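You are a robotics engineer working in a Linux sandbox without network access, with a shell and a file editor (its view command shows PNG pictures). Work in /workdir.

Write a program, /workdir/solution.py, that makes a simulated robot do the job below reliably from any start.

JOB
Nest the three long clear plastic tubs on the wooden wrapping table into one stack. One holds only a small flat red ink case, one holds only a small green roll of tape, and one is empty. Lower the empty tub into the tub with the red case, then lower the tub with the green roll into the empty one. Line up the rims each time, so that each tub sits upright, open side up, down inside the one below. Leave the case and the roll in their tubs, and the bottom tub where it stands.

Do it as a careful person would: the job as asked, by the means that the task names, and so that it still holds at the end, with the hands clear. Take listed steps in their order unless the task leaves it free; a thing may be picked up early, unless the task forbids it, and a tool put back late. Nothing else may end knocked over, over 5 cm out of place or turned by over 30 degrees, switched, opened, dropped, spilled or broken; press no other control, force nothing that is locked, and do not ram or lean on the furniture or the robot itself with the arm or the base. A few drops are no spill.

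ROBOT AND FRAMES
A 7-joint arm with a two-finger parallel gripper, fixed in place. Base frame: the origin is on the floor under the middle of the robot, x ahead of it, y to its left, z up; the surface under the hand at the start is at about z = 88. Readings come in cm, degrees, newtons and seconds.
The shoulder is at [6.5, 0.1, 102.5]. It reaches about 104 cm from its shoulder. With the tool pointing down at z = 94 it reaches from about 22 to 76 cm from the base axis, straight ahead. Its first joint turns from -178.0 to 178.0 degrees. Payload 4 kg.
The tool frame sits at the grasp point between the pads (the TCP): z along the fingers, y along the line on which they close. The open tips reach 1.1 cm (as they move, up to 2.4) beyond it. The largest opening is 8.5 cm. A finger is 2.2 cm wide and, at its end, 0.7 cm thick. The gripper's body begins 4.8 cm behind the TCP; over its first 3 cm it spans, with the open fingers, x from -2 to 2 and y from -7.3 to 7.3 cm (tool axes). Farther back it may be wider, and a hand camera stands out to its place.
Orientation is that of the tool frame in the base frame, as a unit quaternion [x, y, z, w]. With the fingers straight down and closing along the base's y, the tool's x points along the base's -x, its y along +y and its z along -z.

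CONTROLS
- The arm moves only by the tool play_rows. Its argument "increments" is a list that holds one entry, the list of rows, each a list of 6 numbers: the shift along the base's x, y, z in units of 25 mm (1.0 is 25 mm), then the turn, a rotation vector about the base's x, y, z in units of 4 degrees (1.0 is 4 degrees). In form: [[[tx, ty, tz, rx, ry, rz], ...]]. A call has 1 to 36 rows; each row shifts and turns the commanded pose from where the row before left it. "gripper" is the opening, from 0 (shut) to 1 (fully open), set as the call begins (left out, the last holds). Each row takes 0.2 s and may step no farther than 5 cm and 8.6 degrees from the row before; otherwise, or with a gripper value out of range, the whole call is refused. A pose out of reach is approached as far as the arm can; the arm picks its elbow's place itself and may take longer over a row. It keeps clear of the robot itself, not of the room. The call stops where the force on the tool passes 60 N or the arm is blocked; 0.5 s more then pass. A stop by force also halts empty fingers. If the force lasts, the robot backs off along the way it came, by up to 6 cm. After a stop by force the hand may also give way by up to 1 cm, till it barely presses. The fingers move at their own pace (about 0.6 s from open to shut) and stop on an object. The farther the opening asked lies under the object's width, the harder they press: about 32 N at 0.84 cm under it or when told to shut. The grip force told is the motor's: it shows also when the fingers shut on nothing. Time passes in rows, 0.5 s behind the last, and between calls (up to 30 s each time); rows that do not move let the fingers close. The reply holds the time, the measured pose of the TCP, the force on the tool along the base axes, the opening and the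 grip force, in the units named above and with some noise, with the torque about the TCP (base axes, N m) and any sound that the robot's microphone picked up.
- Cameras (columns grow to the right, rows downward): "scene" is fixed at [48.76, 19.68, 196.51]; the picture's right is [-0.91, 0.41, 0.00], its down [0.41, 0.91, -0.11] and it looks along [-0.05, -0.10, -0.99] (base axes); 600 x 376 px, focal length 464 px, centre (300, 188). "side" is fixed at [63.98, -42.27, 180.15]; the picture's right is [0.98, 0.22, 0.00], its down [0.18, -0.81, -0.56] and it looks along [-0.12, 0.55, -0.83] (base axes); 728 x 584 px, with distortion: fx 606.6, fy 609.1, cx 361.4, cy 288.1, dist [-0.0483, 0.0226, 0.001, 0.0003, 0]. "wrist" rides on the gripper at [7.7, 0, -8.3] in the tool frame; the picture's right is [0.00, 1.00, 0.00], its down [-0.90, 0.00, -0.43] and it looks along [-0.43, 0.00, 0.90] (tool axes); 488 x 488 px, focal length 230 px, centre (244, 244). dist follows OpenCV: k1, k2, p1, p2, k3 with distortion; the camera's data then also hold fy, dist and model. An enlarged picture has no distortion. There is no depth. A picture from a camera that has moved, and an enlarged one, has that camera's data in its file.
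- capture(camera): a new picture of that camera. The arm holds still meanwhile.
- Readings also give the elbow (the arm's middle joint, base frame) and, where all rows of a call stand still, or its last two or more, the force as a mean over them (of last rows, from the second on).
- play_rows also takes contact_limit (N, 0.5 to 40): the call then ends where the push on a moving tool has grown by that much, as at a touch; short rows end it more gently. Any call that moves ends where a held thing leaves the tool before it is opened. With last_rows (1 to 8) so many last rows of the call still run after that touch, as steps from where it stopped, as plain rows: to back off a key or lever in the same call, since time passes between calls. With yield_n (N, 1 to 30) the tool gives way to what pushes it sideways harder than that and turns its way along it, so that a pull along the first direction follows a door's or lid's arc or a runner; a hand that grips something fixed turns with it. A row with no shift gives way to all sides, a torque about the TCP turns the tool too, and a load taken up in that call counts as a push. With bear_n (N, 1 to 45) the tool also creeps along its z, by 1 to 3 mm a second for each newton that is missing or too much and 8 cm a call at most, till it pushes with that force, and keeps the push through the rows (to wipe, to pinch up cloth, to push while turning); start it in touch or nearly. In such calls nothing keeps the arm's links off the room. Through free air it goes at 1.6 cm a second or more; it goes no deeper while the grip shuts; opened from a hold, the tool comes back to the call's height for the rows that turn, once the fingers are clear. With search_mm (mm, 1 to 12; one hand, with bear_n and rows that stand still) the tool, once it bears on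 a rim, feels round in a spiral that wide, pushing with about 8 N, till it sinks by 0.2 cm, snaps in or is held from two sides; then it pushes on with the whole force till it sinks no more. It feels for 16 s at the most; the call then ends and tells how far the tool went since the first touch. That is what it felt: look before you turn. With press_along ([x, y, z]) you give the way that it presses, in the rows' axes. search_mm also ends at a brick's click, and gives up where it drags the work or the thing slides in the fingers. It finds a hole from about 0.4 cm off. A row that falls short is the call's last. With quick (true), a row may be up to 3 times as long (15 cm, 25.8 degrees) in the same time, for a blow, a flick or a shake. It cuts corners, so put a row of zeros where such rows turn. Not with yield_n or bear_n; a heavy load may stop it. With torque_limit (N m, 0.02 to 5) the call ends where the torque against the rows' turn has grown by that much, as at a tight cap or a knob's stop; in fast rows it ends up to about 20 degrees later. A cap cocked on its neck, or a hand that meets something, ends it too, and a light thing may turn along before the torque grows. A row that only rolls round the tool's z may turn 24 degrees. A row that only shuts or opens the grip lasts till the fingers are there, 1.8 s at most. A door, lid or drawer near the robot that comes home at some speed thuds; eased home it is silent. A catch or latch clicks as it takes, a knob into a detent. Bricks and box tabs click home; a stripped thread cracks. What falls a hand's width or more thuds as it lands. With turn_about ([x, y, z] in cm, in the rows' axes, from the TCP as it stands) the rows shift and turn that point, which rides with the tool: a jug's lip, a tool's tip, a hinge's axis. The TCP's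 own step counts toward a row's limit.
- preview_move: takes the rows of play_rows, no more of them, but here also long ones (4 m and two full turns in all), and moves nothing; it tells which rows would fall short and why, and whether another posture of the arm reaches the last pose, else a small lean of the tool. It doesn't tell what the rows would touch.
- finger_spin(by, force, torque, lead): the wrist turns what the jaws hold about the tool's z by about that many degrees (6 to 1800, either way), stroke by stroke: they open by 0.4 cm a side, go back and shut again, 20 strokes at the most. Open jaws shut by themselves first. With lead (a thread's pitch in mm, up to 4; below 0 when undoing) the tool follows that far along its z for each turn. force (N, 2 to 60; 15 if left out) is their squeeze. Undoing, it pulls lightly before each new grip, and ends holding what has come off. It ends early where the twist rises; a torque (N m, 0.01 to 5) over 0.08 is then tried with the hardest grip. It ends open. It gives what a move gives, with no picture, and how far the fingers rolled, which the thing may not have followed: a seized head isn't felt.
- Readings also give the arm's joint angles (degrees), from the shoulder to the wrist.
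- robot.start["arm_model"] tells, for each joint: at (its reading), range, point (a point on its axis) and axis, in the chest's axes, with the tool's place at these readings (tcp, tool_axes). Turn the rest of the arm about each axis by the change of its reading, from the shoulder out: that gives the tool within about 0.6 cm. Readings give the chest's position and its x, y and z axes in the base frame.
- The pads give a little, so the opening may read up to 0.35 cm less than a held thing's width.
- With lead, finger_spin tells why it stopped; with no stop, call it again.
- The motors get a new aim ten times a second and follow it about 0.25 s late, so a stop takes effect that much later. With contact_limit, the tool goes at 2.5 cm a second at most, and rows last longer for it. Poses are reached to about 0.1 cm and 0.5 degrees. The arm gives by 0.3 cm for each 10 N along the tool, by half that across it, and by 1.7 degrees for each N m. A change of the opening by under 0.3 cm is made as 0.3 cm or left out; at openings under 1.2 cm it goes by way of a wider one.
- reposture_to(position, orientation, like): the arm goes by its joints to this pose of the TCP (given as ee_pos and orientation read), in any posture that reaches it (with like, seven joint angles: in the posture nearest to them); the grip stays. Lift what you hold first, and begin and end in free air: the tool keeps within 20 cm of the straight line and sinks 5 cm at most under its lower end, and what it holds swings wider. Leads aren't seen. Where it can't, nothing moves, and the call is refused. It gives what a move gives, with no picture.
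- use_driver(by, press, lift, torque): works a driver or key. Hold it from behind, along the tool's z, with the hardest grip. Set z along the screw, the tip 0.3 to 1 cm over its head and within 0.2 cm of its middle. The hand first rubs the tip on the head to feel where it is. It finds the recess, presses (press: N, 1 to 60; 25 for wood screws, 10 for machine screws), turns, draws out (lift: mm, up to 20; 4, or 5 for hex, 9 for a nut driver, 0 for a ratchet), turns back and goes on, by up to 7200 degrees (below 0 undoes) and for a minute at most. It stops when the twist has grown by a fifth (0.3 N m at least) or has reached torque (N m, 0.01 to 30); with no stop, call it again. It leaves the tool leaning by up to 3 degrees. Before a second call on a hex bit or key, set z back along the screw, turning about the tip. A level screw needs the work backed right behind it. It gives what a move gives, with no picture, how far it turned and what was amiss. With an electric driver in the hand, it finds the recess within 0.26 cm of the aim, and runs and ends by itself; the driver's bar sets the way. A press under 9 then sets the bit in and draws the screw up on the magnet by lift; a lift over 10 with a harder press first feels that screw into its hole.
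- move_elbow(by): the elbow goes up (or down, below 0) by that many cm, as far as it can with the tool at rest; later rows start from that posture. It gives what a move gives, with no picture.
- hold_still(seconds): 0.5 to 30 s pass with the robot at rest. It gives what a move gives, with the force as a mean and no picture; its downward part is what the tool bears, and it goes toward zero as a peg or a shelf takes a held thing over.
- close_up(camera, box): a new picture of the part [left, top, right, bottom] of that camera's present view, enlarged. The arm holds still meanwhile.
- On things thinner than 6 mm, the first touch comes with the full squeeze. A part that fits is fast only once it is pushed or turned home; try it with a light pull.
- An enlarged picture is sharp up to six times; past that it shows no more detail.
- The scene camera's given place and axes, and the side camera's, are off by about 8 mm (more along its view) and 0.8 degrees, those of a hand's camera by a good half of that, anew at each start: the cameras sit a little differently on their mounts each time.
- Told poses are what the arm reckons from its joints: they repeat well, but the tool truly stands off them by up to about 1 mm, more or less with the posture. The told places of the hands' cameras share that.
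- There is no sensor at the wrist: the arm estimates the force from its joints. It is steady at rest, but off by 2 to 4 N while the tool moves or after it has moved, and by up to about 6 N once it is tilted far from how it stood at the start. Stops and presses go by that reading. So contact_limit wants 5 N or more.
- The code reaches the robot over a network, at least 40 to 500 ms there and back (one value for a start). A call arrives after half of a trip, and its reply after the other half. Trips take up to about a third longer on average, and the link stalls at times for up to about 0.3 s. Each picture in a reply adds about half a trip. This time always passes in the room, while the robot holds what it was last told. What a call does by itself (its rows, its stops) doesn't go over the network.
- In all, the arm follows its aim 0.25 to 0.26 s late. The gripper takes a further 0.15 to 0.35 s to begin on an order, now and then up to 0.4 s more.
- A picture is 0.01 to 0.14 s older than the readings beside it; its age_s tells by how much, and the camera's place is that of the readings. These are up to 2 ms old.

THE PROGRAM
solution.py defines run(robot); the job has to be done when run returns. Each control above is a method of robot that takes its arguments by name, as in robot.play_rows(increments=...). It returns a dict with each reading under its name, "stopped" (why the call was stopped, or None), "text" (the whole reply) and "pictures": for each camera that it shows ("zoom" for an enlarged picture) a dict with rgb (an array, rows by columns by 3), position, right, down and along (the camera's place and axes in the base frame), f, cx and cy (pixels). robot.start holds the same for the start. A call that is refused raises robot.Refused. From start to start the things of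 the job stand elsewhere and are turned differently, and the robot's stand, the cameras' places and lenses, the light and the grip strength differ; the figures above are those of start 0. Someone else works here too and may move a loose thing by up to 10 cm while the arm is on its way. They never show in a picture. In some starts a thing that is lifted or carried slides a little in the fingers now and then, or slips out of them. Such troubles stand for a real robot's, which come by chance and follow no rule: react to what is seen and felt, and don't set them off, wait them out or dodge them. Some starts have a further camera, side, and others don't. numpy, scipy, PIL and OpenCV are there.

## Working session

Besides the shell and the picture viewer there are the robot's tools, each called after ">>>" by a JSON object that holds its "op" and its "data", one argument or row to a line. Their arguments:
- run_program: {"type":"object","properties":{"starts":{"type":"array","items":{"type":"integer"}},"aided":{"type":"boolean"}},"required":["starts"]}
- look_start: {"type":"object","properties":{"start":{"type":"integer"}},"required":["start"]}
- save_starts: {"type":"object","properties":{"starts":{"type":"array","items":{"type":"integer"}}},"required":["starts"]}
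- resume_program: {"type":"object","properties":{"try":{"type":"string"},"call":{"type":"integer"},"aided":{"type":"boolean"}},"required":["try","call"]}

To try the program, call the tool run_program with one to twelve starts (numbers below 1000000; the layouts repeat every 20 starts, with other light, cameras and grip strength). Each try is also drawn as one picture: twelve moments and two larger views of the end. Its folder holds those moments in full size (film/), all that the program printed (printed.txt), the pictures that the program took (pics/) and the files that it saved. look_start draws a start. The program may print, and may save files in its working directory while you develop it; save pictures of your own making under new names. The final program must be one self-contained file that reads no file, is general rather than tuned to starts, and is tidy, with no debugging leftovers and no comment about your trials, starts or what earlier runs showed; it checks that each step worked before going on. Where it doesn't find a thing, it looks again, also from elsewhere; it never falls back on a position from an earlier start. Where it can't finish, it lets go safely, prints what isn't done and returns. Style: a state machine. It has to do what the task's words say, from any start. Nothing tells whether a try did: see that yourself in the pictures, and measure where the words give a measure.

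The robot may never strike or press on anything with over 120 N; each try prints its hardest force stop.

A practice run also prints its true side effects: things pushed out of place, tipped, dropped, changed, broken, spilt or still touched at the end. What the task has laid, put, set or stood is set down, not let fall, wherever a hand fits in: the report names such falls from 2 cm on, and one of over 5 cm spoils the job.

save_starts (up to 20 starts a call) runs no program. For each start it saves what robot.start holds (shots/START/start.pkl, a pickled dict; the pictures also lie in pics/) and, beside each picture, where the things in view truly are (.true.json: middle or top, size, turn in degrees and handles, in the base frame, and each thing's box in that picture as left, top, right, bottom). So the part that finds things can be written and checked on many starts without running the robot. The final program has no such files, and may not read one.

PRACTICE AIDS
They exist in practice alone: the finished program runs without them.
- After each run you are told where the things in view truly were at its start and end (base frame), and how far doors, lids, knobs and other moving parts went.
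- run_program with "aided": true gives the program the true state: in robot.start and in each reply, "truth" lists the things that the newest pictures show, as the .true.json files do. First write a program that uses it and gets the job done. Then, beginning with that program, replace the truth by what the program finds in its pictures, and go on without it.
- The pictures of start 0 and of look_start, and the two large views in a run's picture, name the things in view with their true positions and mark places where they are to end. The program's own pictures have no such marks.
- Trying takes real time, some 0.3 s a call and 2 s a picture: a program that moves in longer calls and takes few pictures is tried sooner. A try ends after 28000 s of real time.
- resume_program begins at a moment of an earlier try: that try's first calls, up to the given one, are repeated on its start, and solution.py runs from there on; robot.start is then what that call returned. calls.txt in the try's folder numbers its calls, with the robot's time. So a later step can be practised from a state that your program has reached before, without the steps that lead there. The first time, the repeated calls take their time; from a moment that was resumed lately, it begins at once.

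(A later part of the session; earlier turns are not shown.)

View /workdir/dev/m0.png

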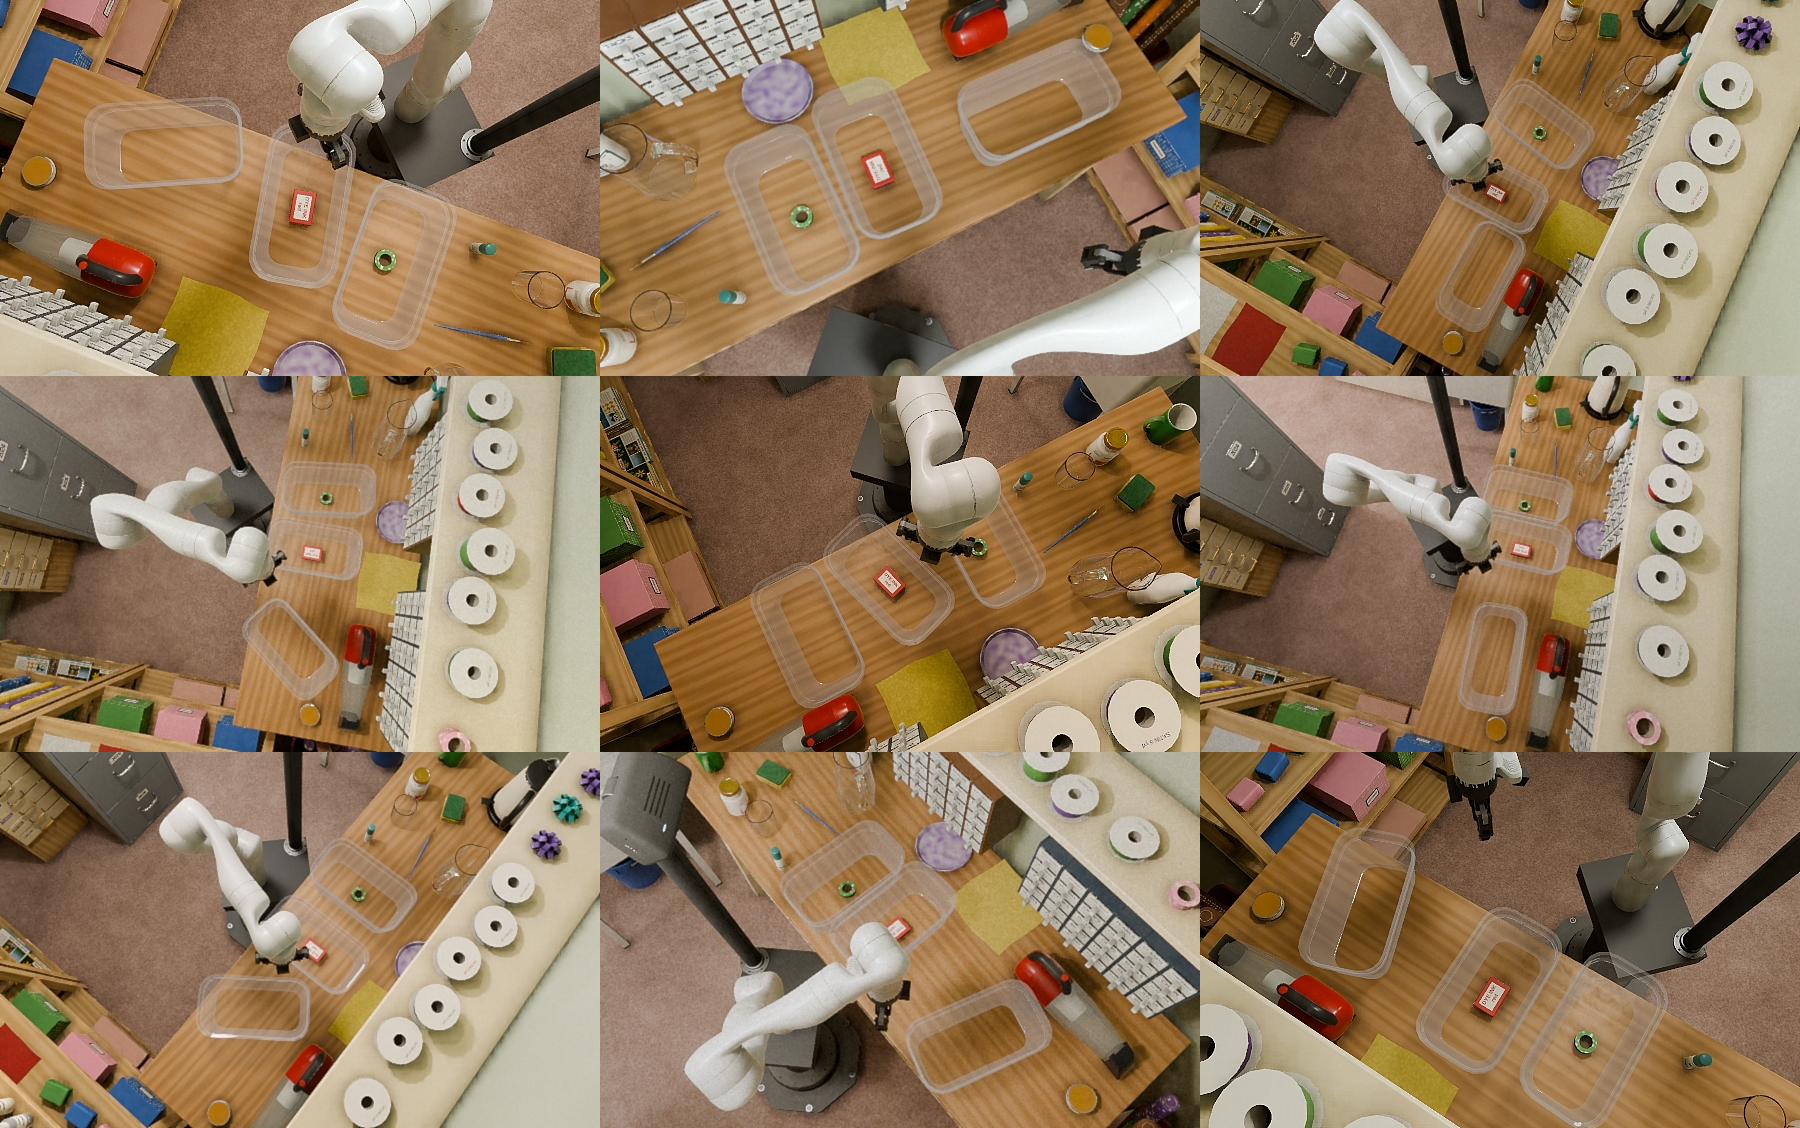

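View /workdir/dev/m1.png

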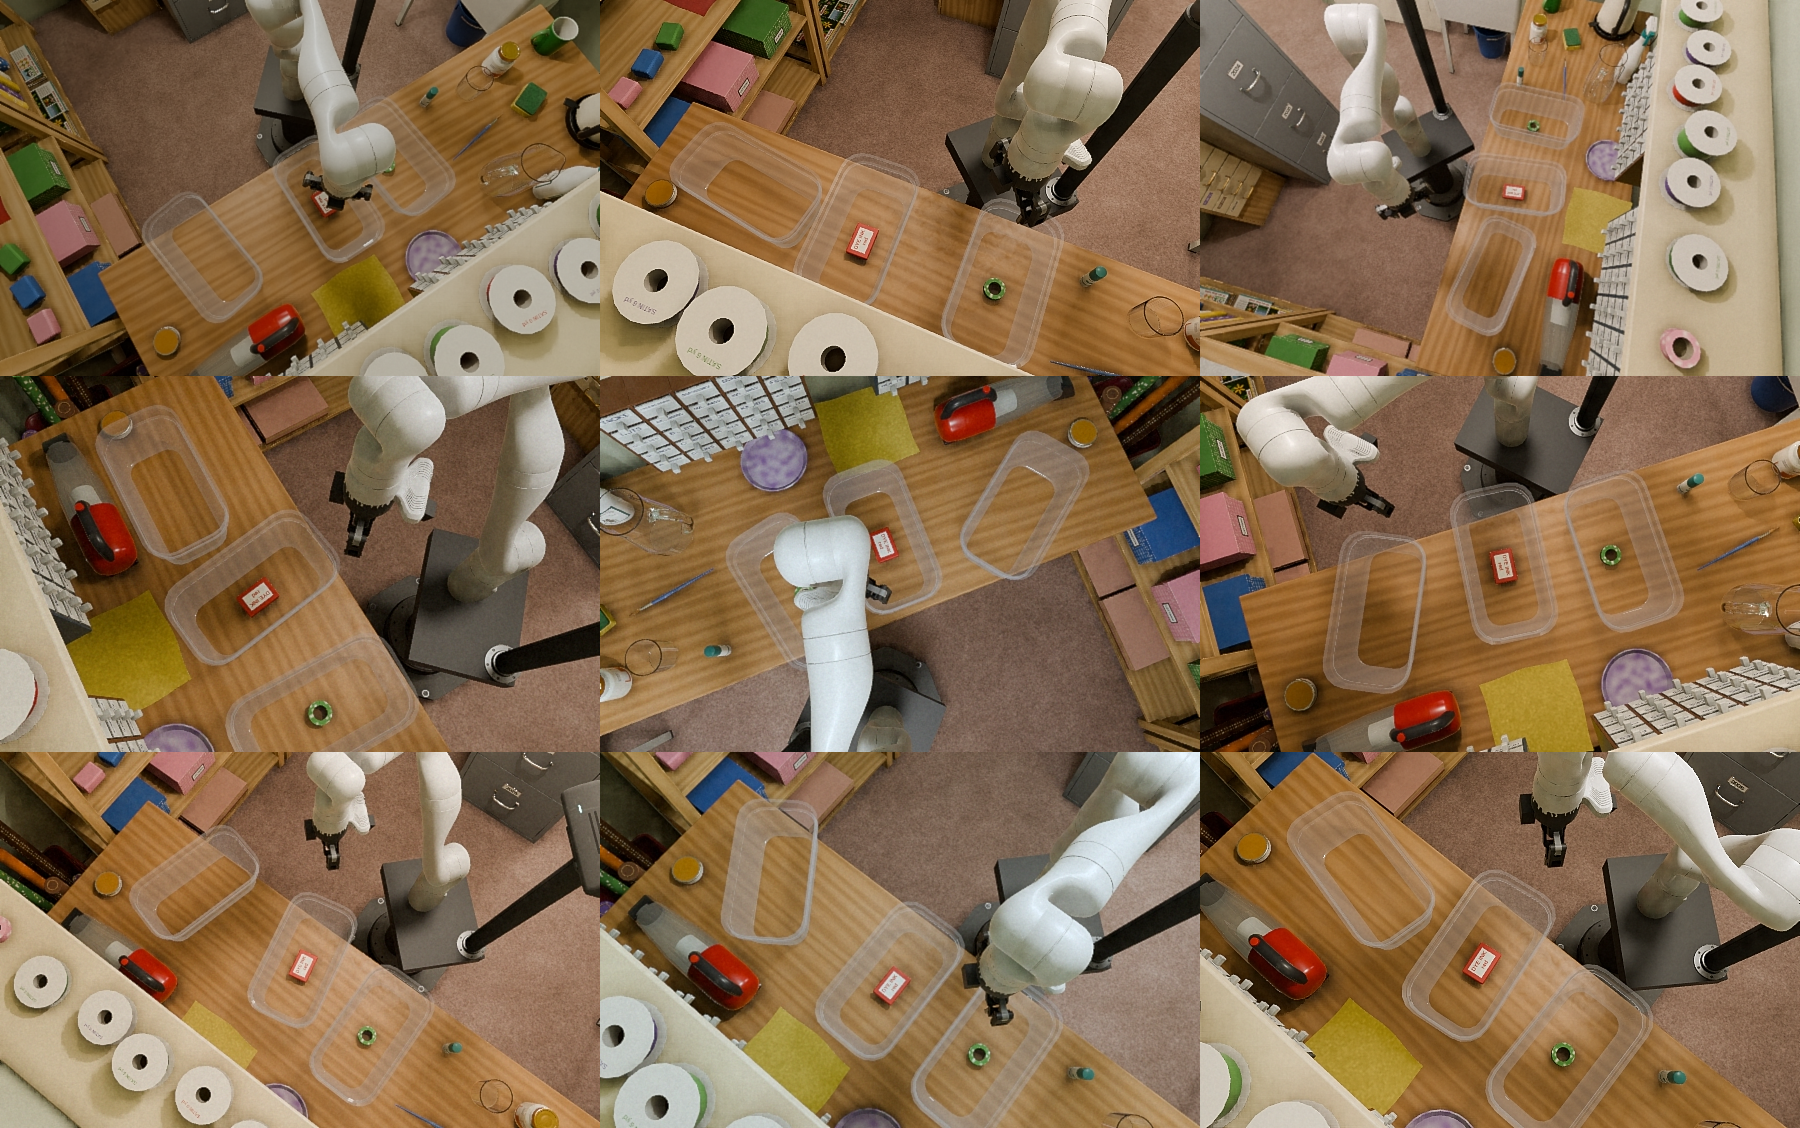

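```bash
cd /workdir; cat > dev/lib.py <<'E'
import numpy as np, cv2, pickle
from scipy.spatial.transform import Rotation as Rot
def down(yaw):
    "tool pointing down, tool x along yaw (deg)"
    a=np.radians(yaw); x=np.array([np.cos(a),np.sin(a),0]); z=np.array([0,0,-1.])
    return np.column_stack([x,np.cross(z,x),z])
class Arm:
    def __init__(s,robot):
        s.r=robot; s.last=robot.start; s.n=0
    @property
    def p(s): return np.array(s.last['ee_pos'],float)
    @property
    def R(s): return Rot.from_quat(s.last['orientation']).as_matrix()
    def rows(s,p,R,step=3.0,ang=7.0):
        d=np.array(p)-s.p; w=np.degrees(Rot.from_matrix(R@s.R.T).as_rotvec())
        n=int(max(1,np.ceil(np.linalg.norm(d)/step),np.ceil(np.linalg.norm(w)/ang)))
        return [list(map(float,np.r_[d/n/2.5,w/n/4]))]*n
    def go(s,p,R=None,step=3.0,ang=7.0,**k):
        R=s.R if R is None else R
        rows=s.rows(p,R,step,ang)
        for i in range(0,len(rows),36):
            s.last=s.r.play_rows(increments=[rows[i:i+36]],**k)
            if s.last['stopped']: break
        s.show('go',np.round(p,2))
        return s.last
    def grip(s,g,n=6):
        s.last=s.r.play_rows(increments=[[[0]*6]*n],gripper=g); s.show('grip',g)
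    def show(s,*a):
        l=s.last
        print(*a,'| t',l['time'],l['ee_pos'],l['orientation'],'F',l['contact_force'],'T',l['torque'],'w',l['grip_width'],l['finger_force'],l['joint angles'],l['stopped'],list(l.get('pictures',{})))
    def snap(s,cam,box=None,tag=''):
        r=s.r.capture(camera=cam) if box is None else s.r.close_up(camera=cam,box=box)
        p=list(r['pictures'].values())[0]
        s.n+=1
        pickle.dump(r,open(f'snap{s.n:02d}_{cam}{tag}.pkl','wb'))
        return p
def proj(c,P):
    d=np.array(P,float)-c['position']
    z=d@c['along']
    return np.stack([c['cx']+c['f']*(d@c['right'])/z,c['cy']+c.get('fy',c['f'])*(d@c['down'])/z],-1)
def truth(r,name):
    for t in r['truth']:
        if t['name']==name and 'centre' in t: return t
E
cat dev/lib.py > solution.py; cat >> solution.py <<'E'
def run(robot):
    a=Arm(robot)
    print(type(robot.start['truth']), robot.start['truth'])
    T=truth(robot.start,'felt tote'); c=np.array(T['centre']); yaw=T['yaw']
    for cam in ('scene','side'):
        u=proj(robot.start['pictures'][cam],c)
        a.snap(cam,[u[0]-100,u[1]-100,u[0]+100,u[1]+100] if cam=='scene' else [310,330,570,560])
    a.go([40,4,130])
    print(a.last['text'])
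    a.snap('wrist')
    a.go([58,-8,125],down(180))
    a.snap('wrist')
    a.go([62,-9,112],down(180))
    a.snap('wrist')
    a.snap('wrist',[100,50,388,338])
    # side view of the tub
    a.go([50,-22,118],down(180))
    R=Rot.from_rotvec(np.radians(-50)*np.array([0,1,0])).as_matrix()@down(180)
    R=Rot.from_euler('z',45,degrees=True).as_matrix()@R
    a.go([45,-28,108],R)
    a.snap('wrist')
    a.snap('wrist',[120,120,368,368])
E
```

```text
(no output)
```

>>> {"op": "run_program", "data": {
  "starts": [0],
  "aided": true
}}

```text
start 0: the program ran to its end; ended at 11 s after 13 calls; force stops 0; side effects: none; picture: runs/002_start0/film.png
truly, at the start (base frame, cm): felt tote middle [66.3, -10.5, 94.5], turned 159.0 degrees; scrap tote top [44.8, 13.6, 88.5], turned 56.0 degrees; lace tote middle [32.5, 32.5, 94.5], turned -135.0 degrees; felt tote top [66.3, -10.5, 88.5], turned 159.0 degrees; scrap tote middle [44.8, 13.6, 94.5], turned 56.0 degrees; ink case middle [44.8, 13.6, 89.4], turned 56.0 degrees; paper tape roll middle [32.5, 32.5, 89.3], turned -135.0 degrees
truly, at the end (base frame, cm): felt tote middle [66.3, -10.5, 94.5], turned 159.0 degrees; scrap tote top [44.8, 13.6, 88.5], turned 56.0 degrees; lace tote middle [32.5, 32.5, 94.5], turned -135.0 degrees; felt tote top [66.3, -10.5, 88.5], turned 159.0 degrees; scrap tote middle [44.8, 13.6, 94.5], turned 56.0 degrees; ink case middle [44.8, 13.6, 89.4], turned 56.0 degrees
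truly, parts that move: hand vacuum power button slides from 0 (shut) to 2 (open) mm: -0 at the start, -0 to -0 on the way, -0 at the end
<class 'list'> [{'name': 'felt tote', 'centre': [66.3, -10.5, 94.5], 'size': [32.0, 17.0, 13.0], 'yaw': 159.0, 'tilt': 0, 'foot_top_z': [88.0, 101.0]}, {'name': 'scrap tote', 'top': [44.8, 13.6, 88.5], 'size': [28.0, 13.0], 'yaw': 56.0}, {'name': 'lace tote', 'centre': [32.5, 32.5, 94.5], 'size': [32.0, 17.0, 13.0], 'yaw': -135.0, 'tilt': 0, 'foot_top_z': [88.0, 101.0]}, {'name': 'felt tote', 'top': [66.3, -10.5, 88.5], 'size': [28.0, 13.0], 'yaw': 159.0}, {'name': 'scrap tote', 'centre': [44.8, 13.6, 94.5], 'size': [32.0, 17.0, 13.0], 'yaw': 56.0, 'tilt': 0, 'foot_top_z': [88.0, 101.0]}, {'name': 'ink case', 'centre': [44.8, 13.6, 89.4], 'size': [7.8, 5.4, 1.9], 'yaw': 56.0, 'tilt': 0, 'foot_top_z': [88.5, 90.4]}, {'name': 'paper tape roll', 'centre': [32.5, 32.5, 89.3], 'size': [4.8, 4.8, 1.6], 'yaw': -135.0, 'tilt': 0, 'foot_top_z': [88.5, 90.1]}]
go [ 40   4 130] | t 2.5 [39.39, 4.14, 127.51] [0.0, 1.0, 0.0, 0.0] F [-0.6, 0.7, -1.6] T [-0.1, 0.11, -0.03] w 8.52 0.1 [139.2, -11.3, 118.0, 56.7, 11.3, 117.6, 164.6] None []
time: 2.5
ee_pos: [39.39, 4.14, 127.51]
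orientation: [0.0, 1.0, 0.0, 0.0]
contact_force: [-0.6, 0.7, -1.6]
torque: [-0.1, 0.11, -0.03]
grip_width: 8.52
finger_force: 0.1
joint angles: [139.2, -11.3, 118.0, 56.7, 11.3, 117.6, 164.6]
elbow: [12.81, -3.91, 143.89]
out of reach, approached as far as the arm can: row 4 (row 4: joint 6 at its end (1 is at the shoulder); short by 2.6 cm and 0.0 degrees)
joints allow a turn about the tool's z of: [350.0, -10.0]
chest position: [0.02, 0.01, 102.47]
chest axes: [[1.0, 0.0, 0.0], [0.0, 1.0, 0.0], [0.0, 0.0, 1.0]]
go [ 58  -8 125] | t 4.1 [45.51, 0.07, 126.8] [-0.001, 1.0, -0.001, 0.004] F [-1.0, -0.4, -1.1] T [0.1, -0.03, -0.16] w 8.52 0.1 [158.1, -17.1, 147.0, 46.9, 10.6, 117.8, 175.3] None []
go [ 62  -9 112] | t 6.5 [61.99, -9.05, 111.97] [-0.001, 1.0, 0.0, 0.002] F [-0.5, -0.3, 0.6] T [0.01, 0.11, -0.02] w 8.52 0.1 [152.3, -43.7, 126.8, 39.5, 35.4, 107.0, 175.6] None []
go [ 50 -22 118] | t 9.0 [51.04, -20.66, 117.26] [0.003, 1.0, 0.001, 0.003] F [0.8, 2.0, -0.4] T [-0.22, 0.36, -0.12] w 8.52 0.0 [124.7, -44.2, 89.8, 49.5, 52.0, 117.5, 175.6] None []
go [ 45 -28 108] | t 10.6 [48.33, -23.8, 113.0] [-0.161, 0.965, 0.076, 0.19] F [0.8, 2.6, 0.9] T [-0.35, 0.29, 0.06] w 8.52 0.0 [109.0, -70.9, 40.7, 76.3, 71.7, 117.3, 175.3] None []
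```

```bash
cd /workdir; ls -R runs/002_start0; cat runs/002_start0/calls.txt
```

```text
runs/002_start0:
calls.txt
film
film.png
pics
printed.txt
snap01_scene.pkl
snap02_side.pkl
snap03_wrist.pkl
snap04_wrist.pkl
snap05_wrist.pkl
snap06_wrist.pkl
snap07_wrist.pkl
snap08_wrist.pkl
solution.py

runs/002_start0/film:
00_0s.png
01_0s.png
02_0s.png
03_7s.png
04_7s.png
05_7s.png
06_7s.png
07_7s.png
08_7s.png
09_11s.png
10_11s.png
11_11s.png

runs/002_start0/pics:
000_scene.json
000_scene.png
000_side.json
000_side.png
000_wrist.json
000_wrist.png
001_zoom.json
001_zoom.png
002_zoom.json
002_zoom.png
004_wrist.json
004_wrist.png
006_wrist.json
006_wrist.png
009_wrist.json
009_wrist.png
010_zoom.json
010_zoom.png
013_wrist.json
013_wrist.png
014_zoom.json
014_zoom.png
1 0.1 s close_up
2 0.4 s close_up
3 2.5 s play_rows
4 2.6 s capture
5 4.1 s play_rows
6 4.2 s capture
7 6.5 s play_rows
8 6.7 s capture
9 6.9 s close_up
10 9.0 s play_rows
11 10.6 s play_rows
12 10.7 s capture
13 10.9 s close_up
```

View /workdir/runs/002_start0/film.png

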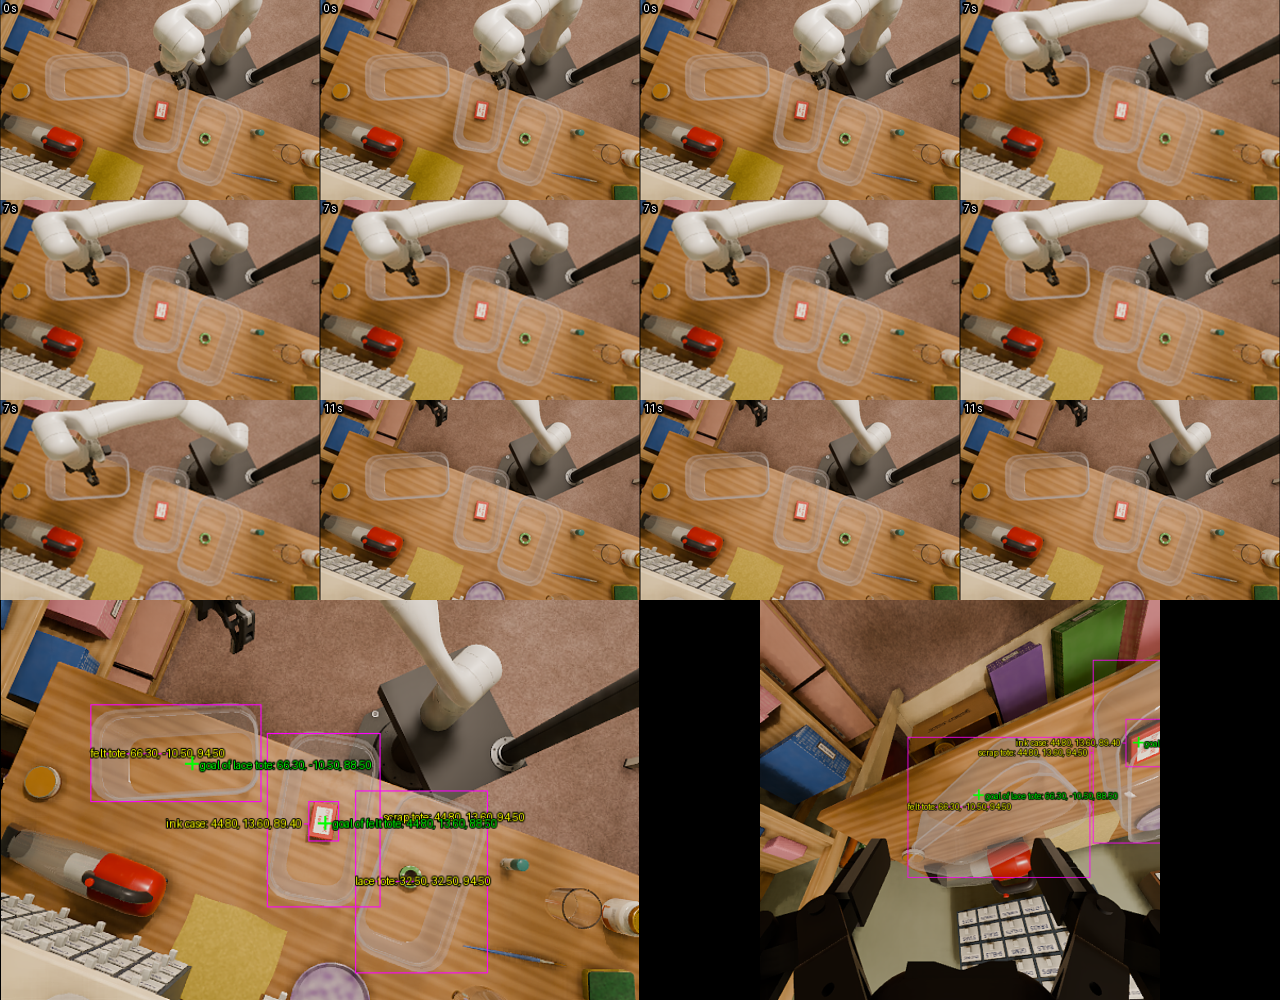

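View /workdir/runs/002_start0/pics/001_zoom.png

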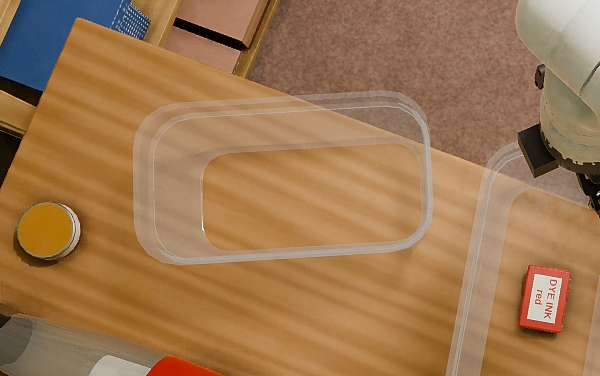

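View /workdir/runs/002_start0/pics/002_zoom.png

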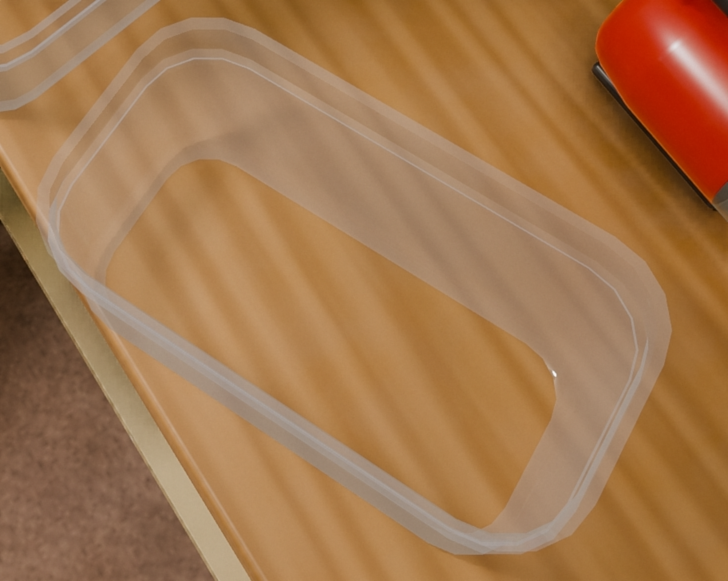

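View /workdir/runs/002_start0/pics/009_wrist.png

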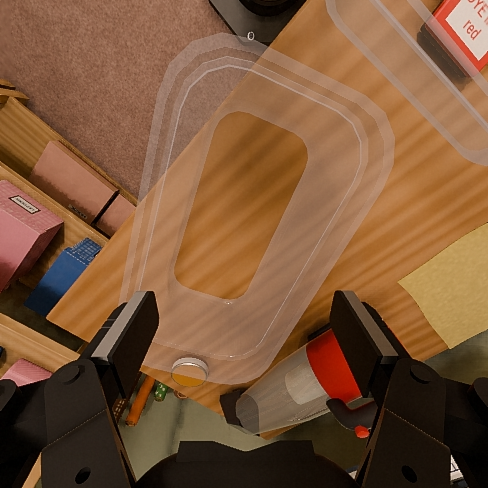

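View /workdir/runs/002_start0/pics/010_zoom.png

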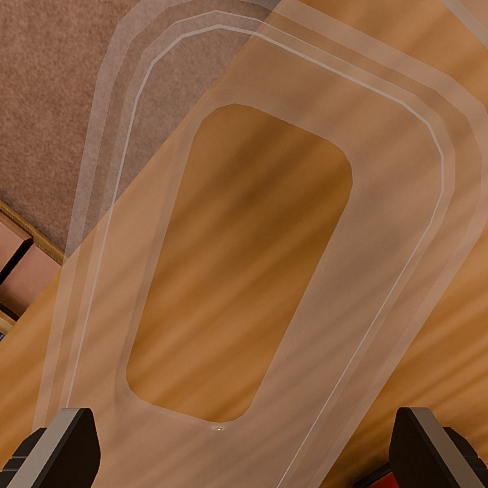

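View /workdir/runs/002_start0/pics/014_zoom.png

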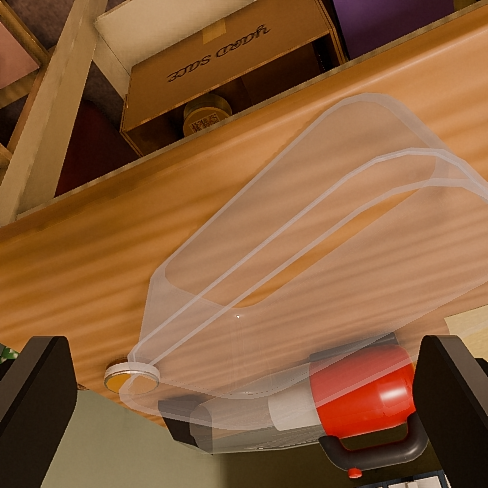

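```bash
cd /workdir/runs/002_start0/pics; for f in *zoom.json; do cat $f; echo; done; file *zoom.png 2>/dev/null
```

```text
{"position": [48.76, 19.68, 196.51], "right": [-0.9111, 0.4122, 0.0], "down": [0.4096, 0.9054, -0.1112], "along": [-0.0459, -0.1014, -0.9938], "f": 873.2, "cx": 539.5, "cy": 262.1, "age_s": 0.024}
{"position": [63.98, -42.27, 180.15], "right": [0.9753, 0.2207, 0.0], "down": [0.1826, -0.807, -0.5617], "along": [-0.124, 0.5478, -0.8274], "f": 1518.3, "cx": 164.7, "cy": -104.6, "age_s": 0.022}
{"position": [54.14, -9.06, 120.25], "right": [-0.0016, 1.0, 0.0003], "down": [0.9004, 0.0013, 0.435], "along": [0.435, 0.0009, -0.9004], "f": 388.9, "cx": 244.0, "cy": 328.7, "age_s": 0.043}
{"position": [38.61, -27.69, 117.55], "right": [-0.3397, 0.9367, 0.0858], "down": [0.6421, 0.1644, 0.7488], "along": [0.6872, 0.3094, -0.6573], "f": 451.6, "cx": 244.0, "cy": 244.0, "age_s": 0.031}
```

```bash
cd /workdir; cat dev/lib.py > solution.py; cat >> solution.py <<'E'
def run(robot):
    a=Arm(robot)
    T=truth(robot.start,'felt tote'); c=np.array(T['centre']); yaw=T['yaw']
    u=np.array([np.cos(np.radians(yaw)),np.sin(np.radians(yaw)),0]); v=np.cross([0,0,1],u)
    for cam,h in (('side',50),('scene',35)):
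      for s in (1,-1):
        q=proj(robot.start['pictures'][cam],c+s*u*13+[0,0,2])
        a.snap(cam,[q[0]-h,q[1]-h,q[0]+h,q[1]+h])
    a.go([45,0,116])
    a.last=robot.reposture_to(position=[55,-6,112],orientation=[0,1,0,0],like=[0,30,0,70,0,80,-90]); a.show('rep')
    for p,yw in (([62,-9,112],159),([56,-8,108],159),([64,-16,106],249),([66,-3,106],69),([56,-7,105],339)):
        try:
            a.last=robot.reposture_to(position=[p[0],p[1],112],orientation=list(Rot.from_matrix(down(yw)).as_quat())); a.show('rep')
        except robot.Refused as e:
            print(e); continue
        a.go(p)
        a.snap('wrist')
        a.snap('wrist',[144,100,344,300])
        a.go([p[0],p[1],112])
    a.grip(0)
    a.snap('wrist')
    a.snap('side')
    q=proj(robot.start['pictures']['side'],a.p); a.snap('side',[q[0]-60,q[1]-80,q[0]+60,q[1]+40])
E
```

```text
(no output)
```

>>> {"op": "run_program", "data": {
  "starts": [0],
  "aided": true
}}

```text
start 0: the program ran to its end; ended at 58 s after 35 calls; force stops 0; side effects: none; picture: runs/003_start0/film.png
truly, at the start (base frame, cm): felt tote middle [66.3, -10.5, 94.5], turned 159.0 degrees; scrap tote top [44.8, 13.6, 88.5], turned 56.0 degrees; lace tote middle [32.5, 32.5, 94.5], turned -135.0 degrees; felt tote top [66.3, -10.5, 88.5], turned 159.0 degrees; scrap tote middle [44.8, 13.6, 94.5], turned 56.0 degrees; ink case middle [44.8, 13.6, 89.4], turned 56.0 degrees; paper tape roll middle [32.5, 32.5, 89.3], turned -135.0 degrees
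truly, at the end (base frame, cm): felt tote middle [66.3, -10.5, 94.5], turned 159.0 degrees; scrap tote top [44.8, 13.6, 88.5], turned 56.0 degrees; lace tote middle [32.5, 32.5, 94.5], turned -135.0 degrees; felt tote top [66.3, -10.5, 88.5], turned 159.0 degrees; scrap tote middle [44.8, 13.6, 94.5], turned 56.0 degrees; ink case middle [44.8, 13.6, 89.4], turned 56.0 degrees; hand vacuum power button middle [90.2, 6.7, 103.2], slid to -0.0 (shut 0.0, open 0.2); hand vacuum middle [95.9, 1.0, 95.6], turned 135.0 degrees
truly, parts that move: hand vacuum power button slides from 0 (shut) to 2 (open) mm: -0 at the start, -0 to -0 on the way, -0 at the end; cones drawer slides from 0 (shut) to 105 (open) mm: 0 at the start, 0 to 0 on the way, 0 at the end; leaves drawer slides from 0 (shut) to 105 (open) mm: 0 at the start, 0 to 0 on the way, 0 at the end; googly eyes drawer slides from 0 (shut) to 105 (open) mm: 0 at the start, 0 to 0 on the way, 0 at the end

go [ 62  -9 112] | t 22.9 [62.08, -9.03, 112.03] [0.182, 0.983, -0.002, -0.001] F [-0.6, 1.0, -0.2] T [-0.28, 0.06, -0.1] w 8.52 0.0 [9.1, 44.2, 61.4, 38.4, -40.6, 110.8, -174.3] None []
rep | t 24.6 [56.01, -7.94, 112.0] [0.182, 0.983, -0.001, 0.0] F [1.6, 1.1, 0.6] T [-0.13, 0.33, -0.1] w 8.52 0.0 [22.6, 38.1, 73.3, 58.6, -37.6, 104.9, -165.8] None []
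go [ 56  -8 108] | t 25.6 [55.99, -8.11, 107.92] [0.182, 0.983, -0.002, -0.001] F [0.9, 1.4, 0.2] T [-0.21, 0.3, 0.01] w 8.52 0.0 [24.7, 39.2, 73.0, 66.1, -37.4, 98.4, -163.6] None []
go [ 56  -8 112] | t 27.3 [55.94, -7.96, 112.12] [0.182, 0.983, -0.002, 0.0] F [0.1, 1.5, -1.6] T [-0.27, 0.15, -0.15] w 8.52 0.0 [22.3, 37.9, 72.6, 58.3, -37.1, 105.0, -166.1] None []
rep | t 31.6 [64.0, -16.04, 112.08] [-0.566, 0.824, 0.0, 0.0] F [-0.5, 0.6, -0.2] T [-0.19, 0.06, -0.12] w 8.52 0.1 [-14.6, 47.8, 5.9, 19.0, -4.8, 113.2, -94.4] None []
go [ 64 -16 106] | t 32.9 [63.96, -15.94, 105.93] [-0.566, 0.824, 0.001, -0.001] F [0.1, 0.8, 0.8] T [-0.22, 0.25, -0.05] w 8.52 0.0 [-14.7, 43.4, 2.5, 39.5, -1.7, 97.1, -94.8] None []
go [ 64 -16 112] | t 34.6 [64.03, -16.04, 111.94] [-0.566, 0.825, 0.0, 0.0] F [0.3, 1.2, -1.3] T [-0.22, 0.23, -0.08] w 8.52 0.1 [-15.0, 47.8, 3.1, 19.3, -2.5, 112.8, -94.9] None []
rep | t 43.8 [66.04, -3.03, 112.02] [0.826, 0.564, 0.001, -0.002] F [0.1, 0.5, -0.3] T [-0.09, 0.17, -0.07] w 8.52 0.1 [-4.0, 48.0, -4.9, 19.2, 3.7, 112.9, 70.9] None []
go [ 66  -3 106] | t 45.0 [65.98, -2.98, 106.0] [0.826, 0.564, 0.001, -0.002] F [0.0, 1.3, -0.1] T [-0.16, 0.17, -0.07] w 8.52 0.1 [-4.9, 43.5, -5.6, 39.5, 3.7, 97.1, 70.0] None []
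go [ 66  -3 112] | t 46.7 [65.98, -3.0, 112.04] [0.826, 0.564, 0.001, -0.001] F [0.5, 1.7, -0.5] T [-0.34, 0.23, -0.09] w 8.52 0.2 [-4.0, 47.6, -5.1, 19.8, 3.8, 112.6, 70.8] None []
rep | t 51.5 [55.94, -7.01, 112.06] [0.983, -0.182, 0.001, 0.001] F [0.1, 1.8, -0.2] T [-0.31, 0.22, -0.11] w 8.52 0.0 [-0.9, 27.0, 13.6, 57.8, -6.0, 95.7, -8.5] None []
go [ 56  -7 105] | t 52.8 [56.07, -6.96, 104.99] [0.983, -0.182, 0.0, 0.002] F [-0.3, 1.5, 0.2] T [-0.23, 0.0, -0.05] w 8.52 0.0 [-0.3, 27.4, 13.1, 70.1, -5.9, 83.1, -8.2] None []
go [ 56  -7 112] | t 54.4 [56.0, -7.03, 111.94] [0.983, -0.182, 0.001, 0.002] F [0.6, 1.4, -0.9] T [-0.09, 0.29, -0.01] w 8.52 0.0 [-1.0, 27.0, 13.3, 58.0, -5.8, 95.5, -8.6] None []
grip 0 | t 57.1 [55.97, -7.0, 111.96] [0.983, -0.182, 0.001, 0.002] F [-0.1, 1.8, -0.7] T [-0.13, 0.21, -0.01] w 0.0 25.6 [-1.0, 27.0, 13.3, 57.9, -5.8, 95.5, -8.6] None []
```

```bash
cd /workdir/runs/003_start0; head -8 printed.txt; ls pics/*.png; python3 -c "
import cv2,glob,numpy as np
f=sorted(glob.glob('pics/*.png'))[3:]
im=[cv2.imread(x) for x in f]
def pad(a,h,w):
    o=np.zeros((h,w,3),np.uint8);o[:a.shape[0],:a.shape[1]]=a[:h,:w];return o
cv2.imwrite('/workdir/dev/a.png',np.vstack([np.hstack(im[:2]),np.hstack([pad(im[2],376,728),pad(im[3],376,728)])]))
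cv2.imwrite('/workdir/dev/b.png',np.vstack([np.hstack(im[4:14:2][:4]),np.hstack(im[5:14:2][:4])]))
cv2.imwrite('/workdir/dev/c.png',np.hstack([pad(x,584,x.shape[1]) for x in (im[12],im[14],im[16])]))
"
```

```text
go [ 45   0 116] | t 2.5 [44.99, -0.04, 115.91] [-0.001, 1.0, 0.0, -0.001] F [-0.9, 1.5, -0.5] T [-0.26, 0.11, 0.0] w 8.52 0.1 [126.2, -24.3, 97.7, 75.5, 24.4, 100.2, 156.9] None []
rep | t 18.7 [54.97, -5.95, 112.02] [-0.001, 1.0, 0.001, 0.003] F [1.0, 1.1, 1.2] T [-0.17, 0.29, 0.02] w 8.52 0.1 [23.9, 32.5, 62.8, 62.1, -29.2, 100.0, -150.9] None []
rep | t 20.7 [61.99, -8.99, 111.95] [0.182, 0.983, -0.002, -0.002] F [-1.2, 1.3, -0.7] T [-0.27, 0.0, -0.06] w 8.52 0.1 [9.3, 44.1, 61.4, 38.8, -40.5, 110.7, -174.3] None []
go [ 62  -9 112] | t 21.6 [61.98, -8.97, 112.0] [0.182, 0.983, -0.002, -0.001] F [-1.4, 1.3, -0.6] T [-0.27, -0.02, -0.08] w 8.52 0.1 [9.3, 44.0, 61.4, 38.9, -40.5, 110.6, -174.2] None []
go [ 62  -9 112] | t 22.9 [62.08, -9.03, 112.03] [0.182, 0.983, -0.002, -0.001] F [-0.6, 1.0, -0.2] T [-0.28, 0.06, -0.1] w 8.52 0.0 [9.1, 44.2, 61.4, 38.4, -40.6, 110.8, -174.3] None []
rep | t 24.6 [56.01, -7.94, 112.0] [0.182, 0.983, -0.001, 0.0] F [1.6, 1.1, 0.6] T [-0.13, 0.33, -0.1] w 8.52 0.0 [22.6, 38.1, 73.3, 58.6, -37.6, 104.9, -165.8] None []
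go [ 56  -8 108] | t 25.6 [55.99, -8.11, 107.92] [0.182, 0.983, -0.002, -0.001] F [0.9, 1.4, 0.2] T [-0.21, 0.3, 0.01] w 8.52 0.0 [24.7, 39.2, 73.0, 66.1, -37.4, 98.4, -163.6] None []
go [ 56  -8 112] | t 27.3 [55.94, -7.96, 112.12] [0.182, 0.983, -0.002, 0.0] F [0.1, 1.5, -1.6] T [-0.27, 0.15, -0.15] w 8.52 0.0 [22.3, 37.9, 72.6, 58.3, -37.1, 105.0, -166.1] None []
pics/000_scene.png
pics/000_side.png
pics/000_wrist.png
pics/001_zoom.png
pics/002_zoom.png
pics/003_zoom.png
pics/004_zoom.png
pics/010_wrist.png
pics/011_zoom.png
pics/016_wrist.png
pics/017_zoom.png
pics/022_wrist.png
pics/023_zoom.png
pics/028_wrist.png
pics/029_zoom.png
pics/034_wrist.png
pics/035_zoom.png
pics/039_wrist.png
pics/040_side.png
pics/041_zoom.png
```

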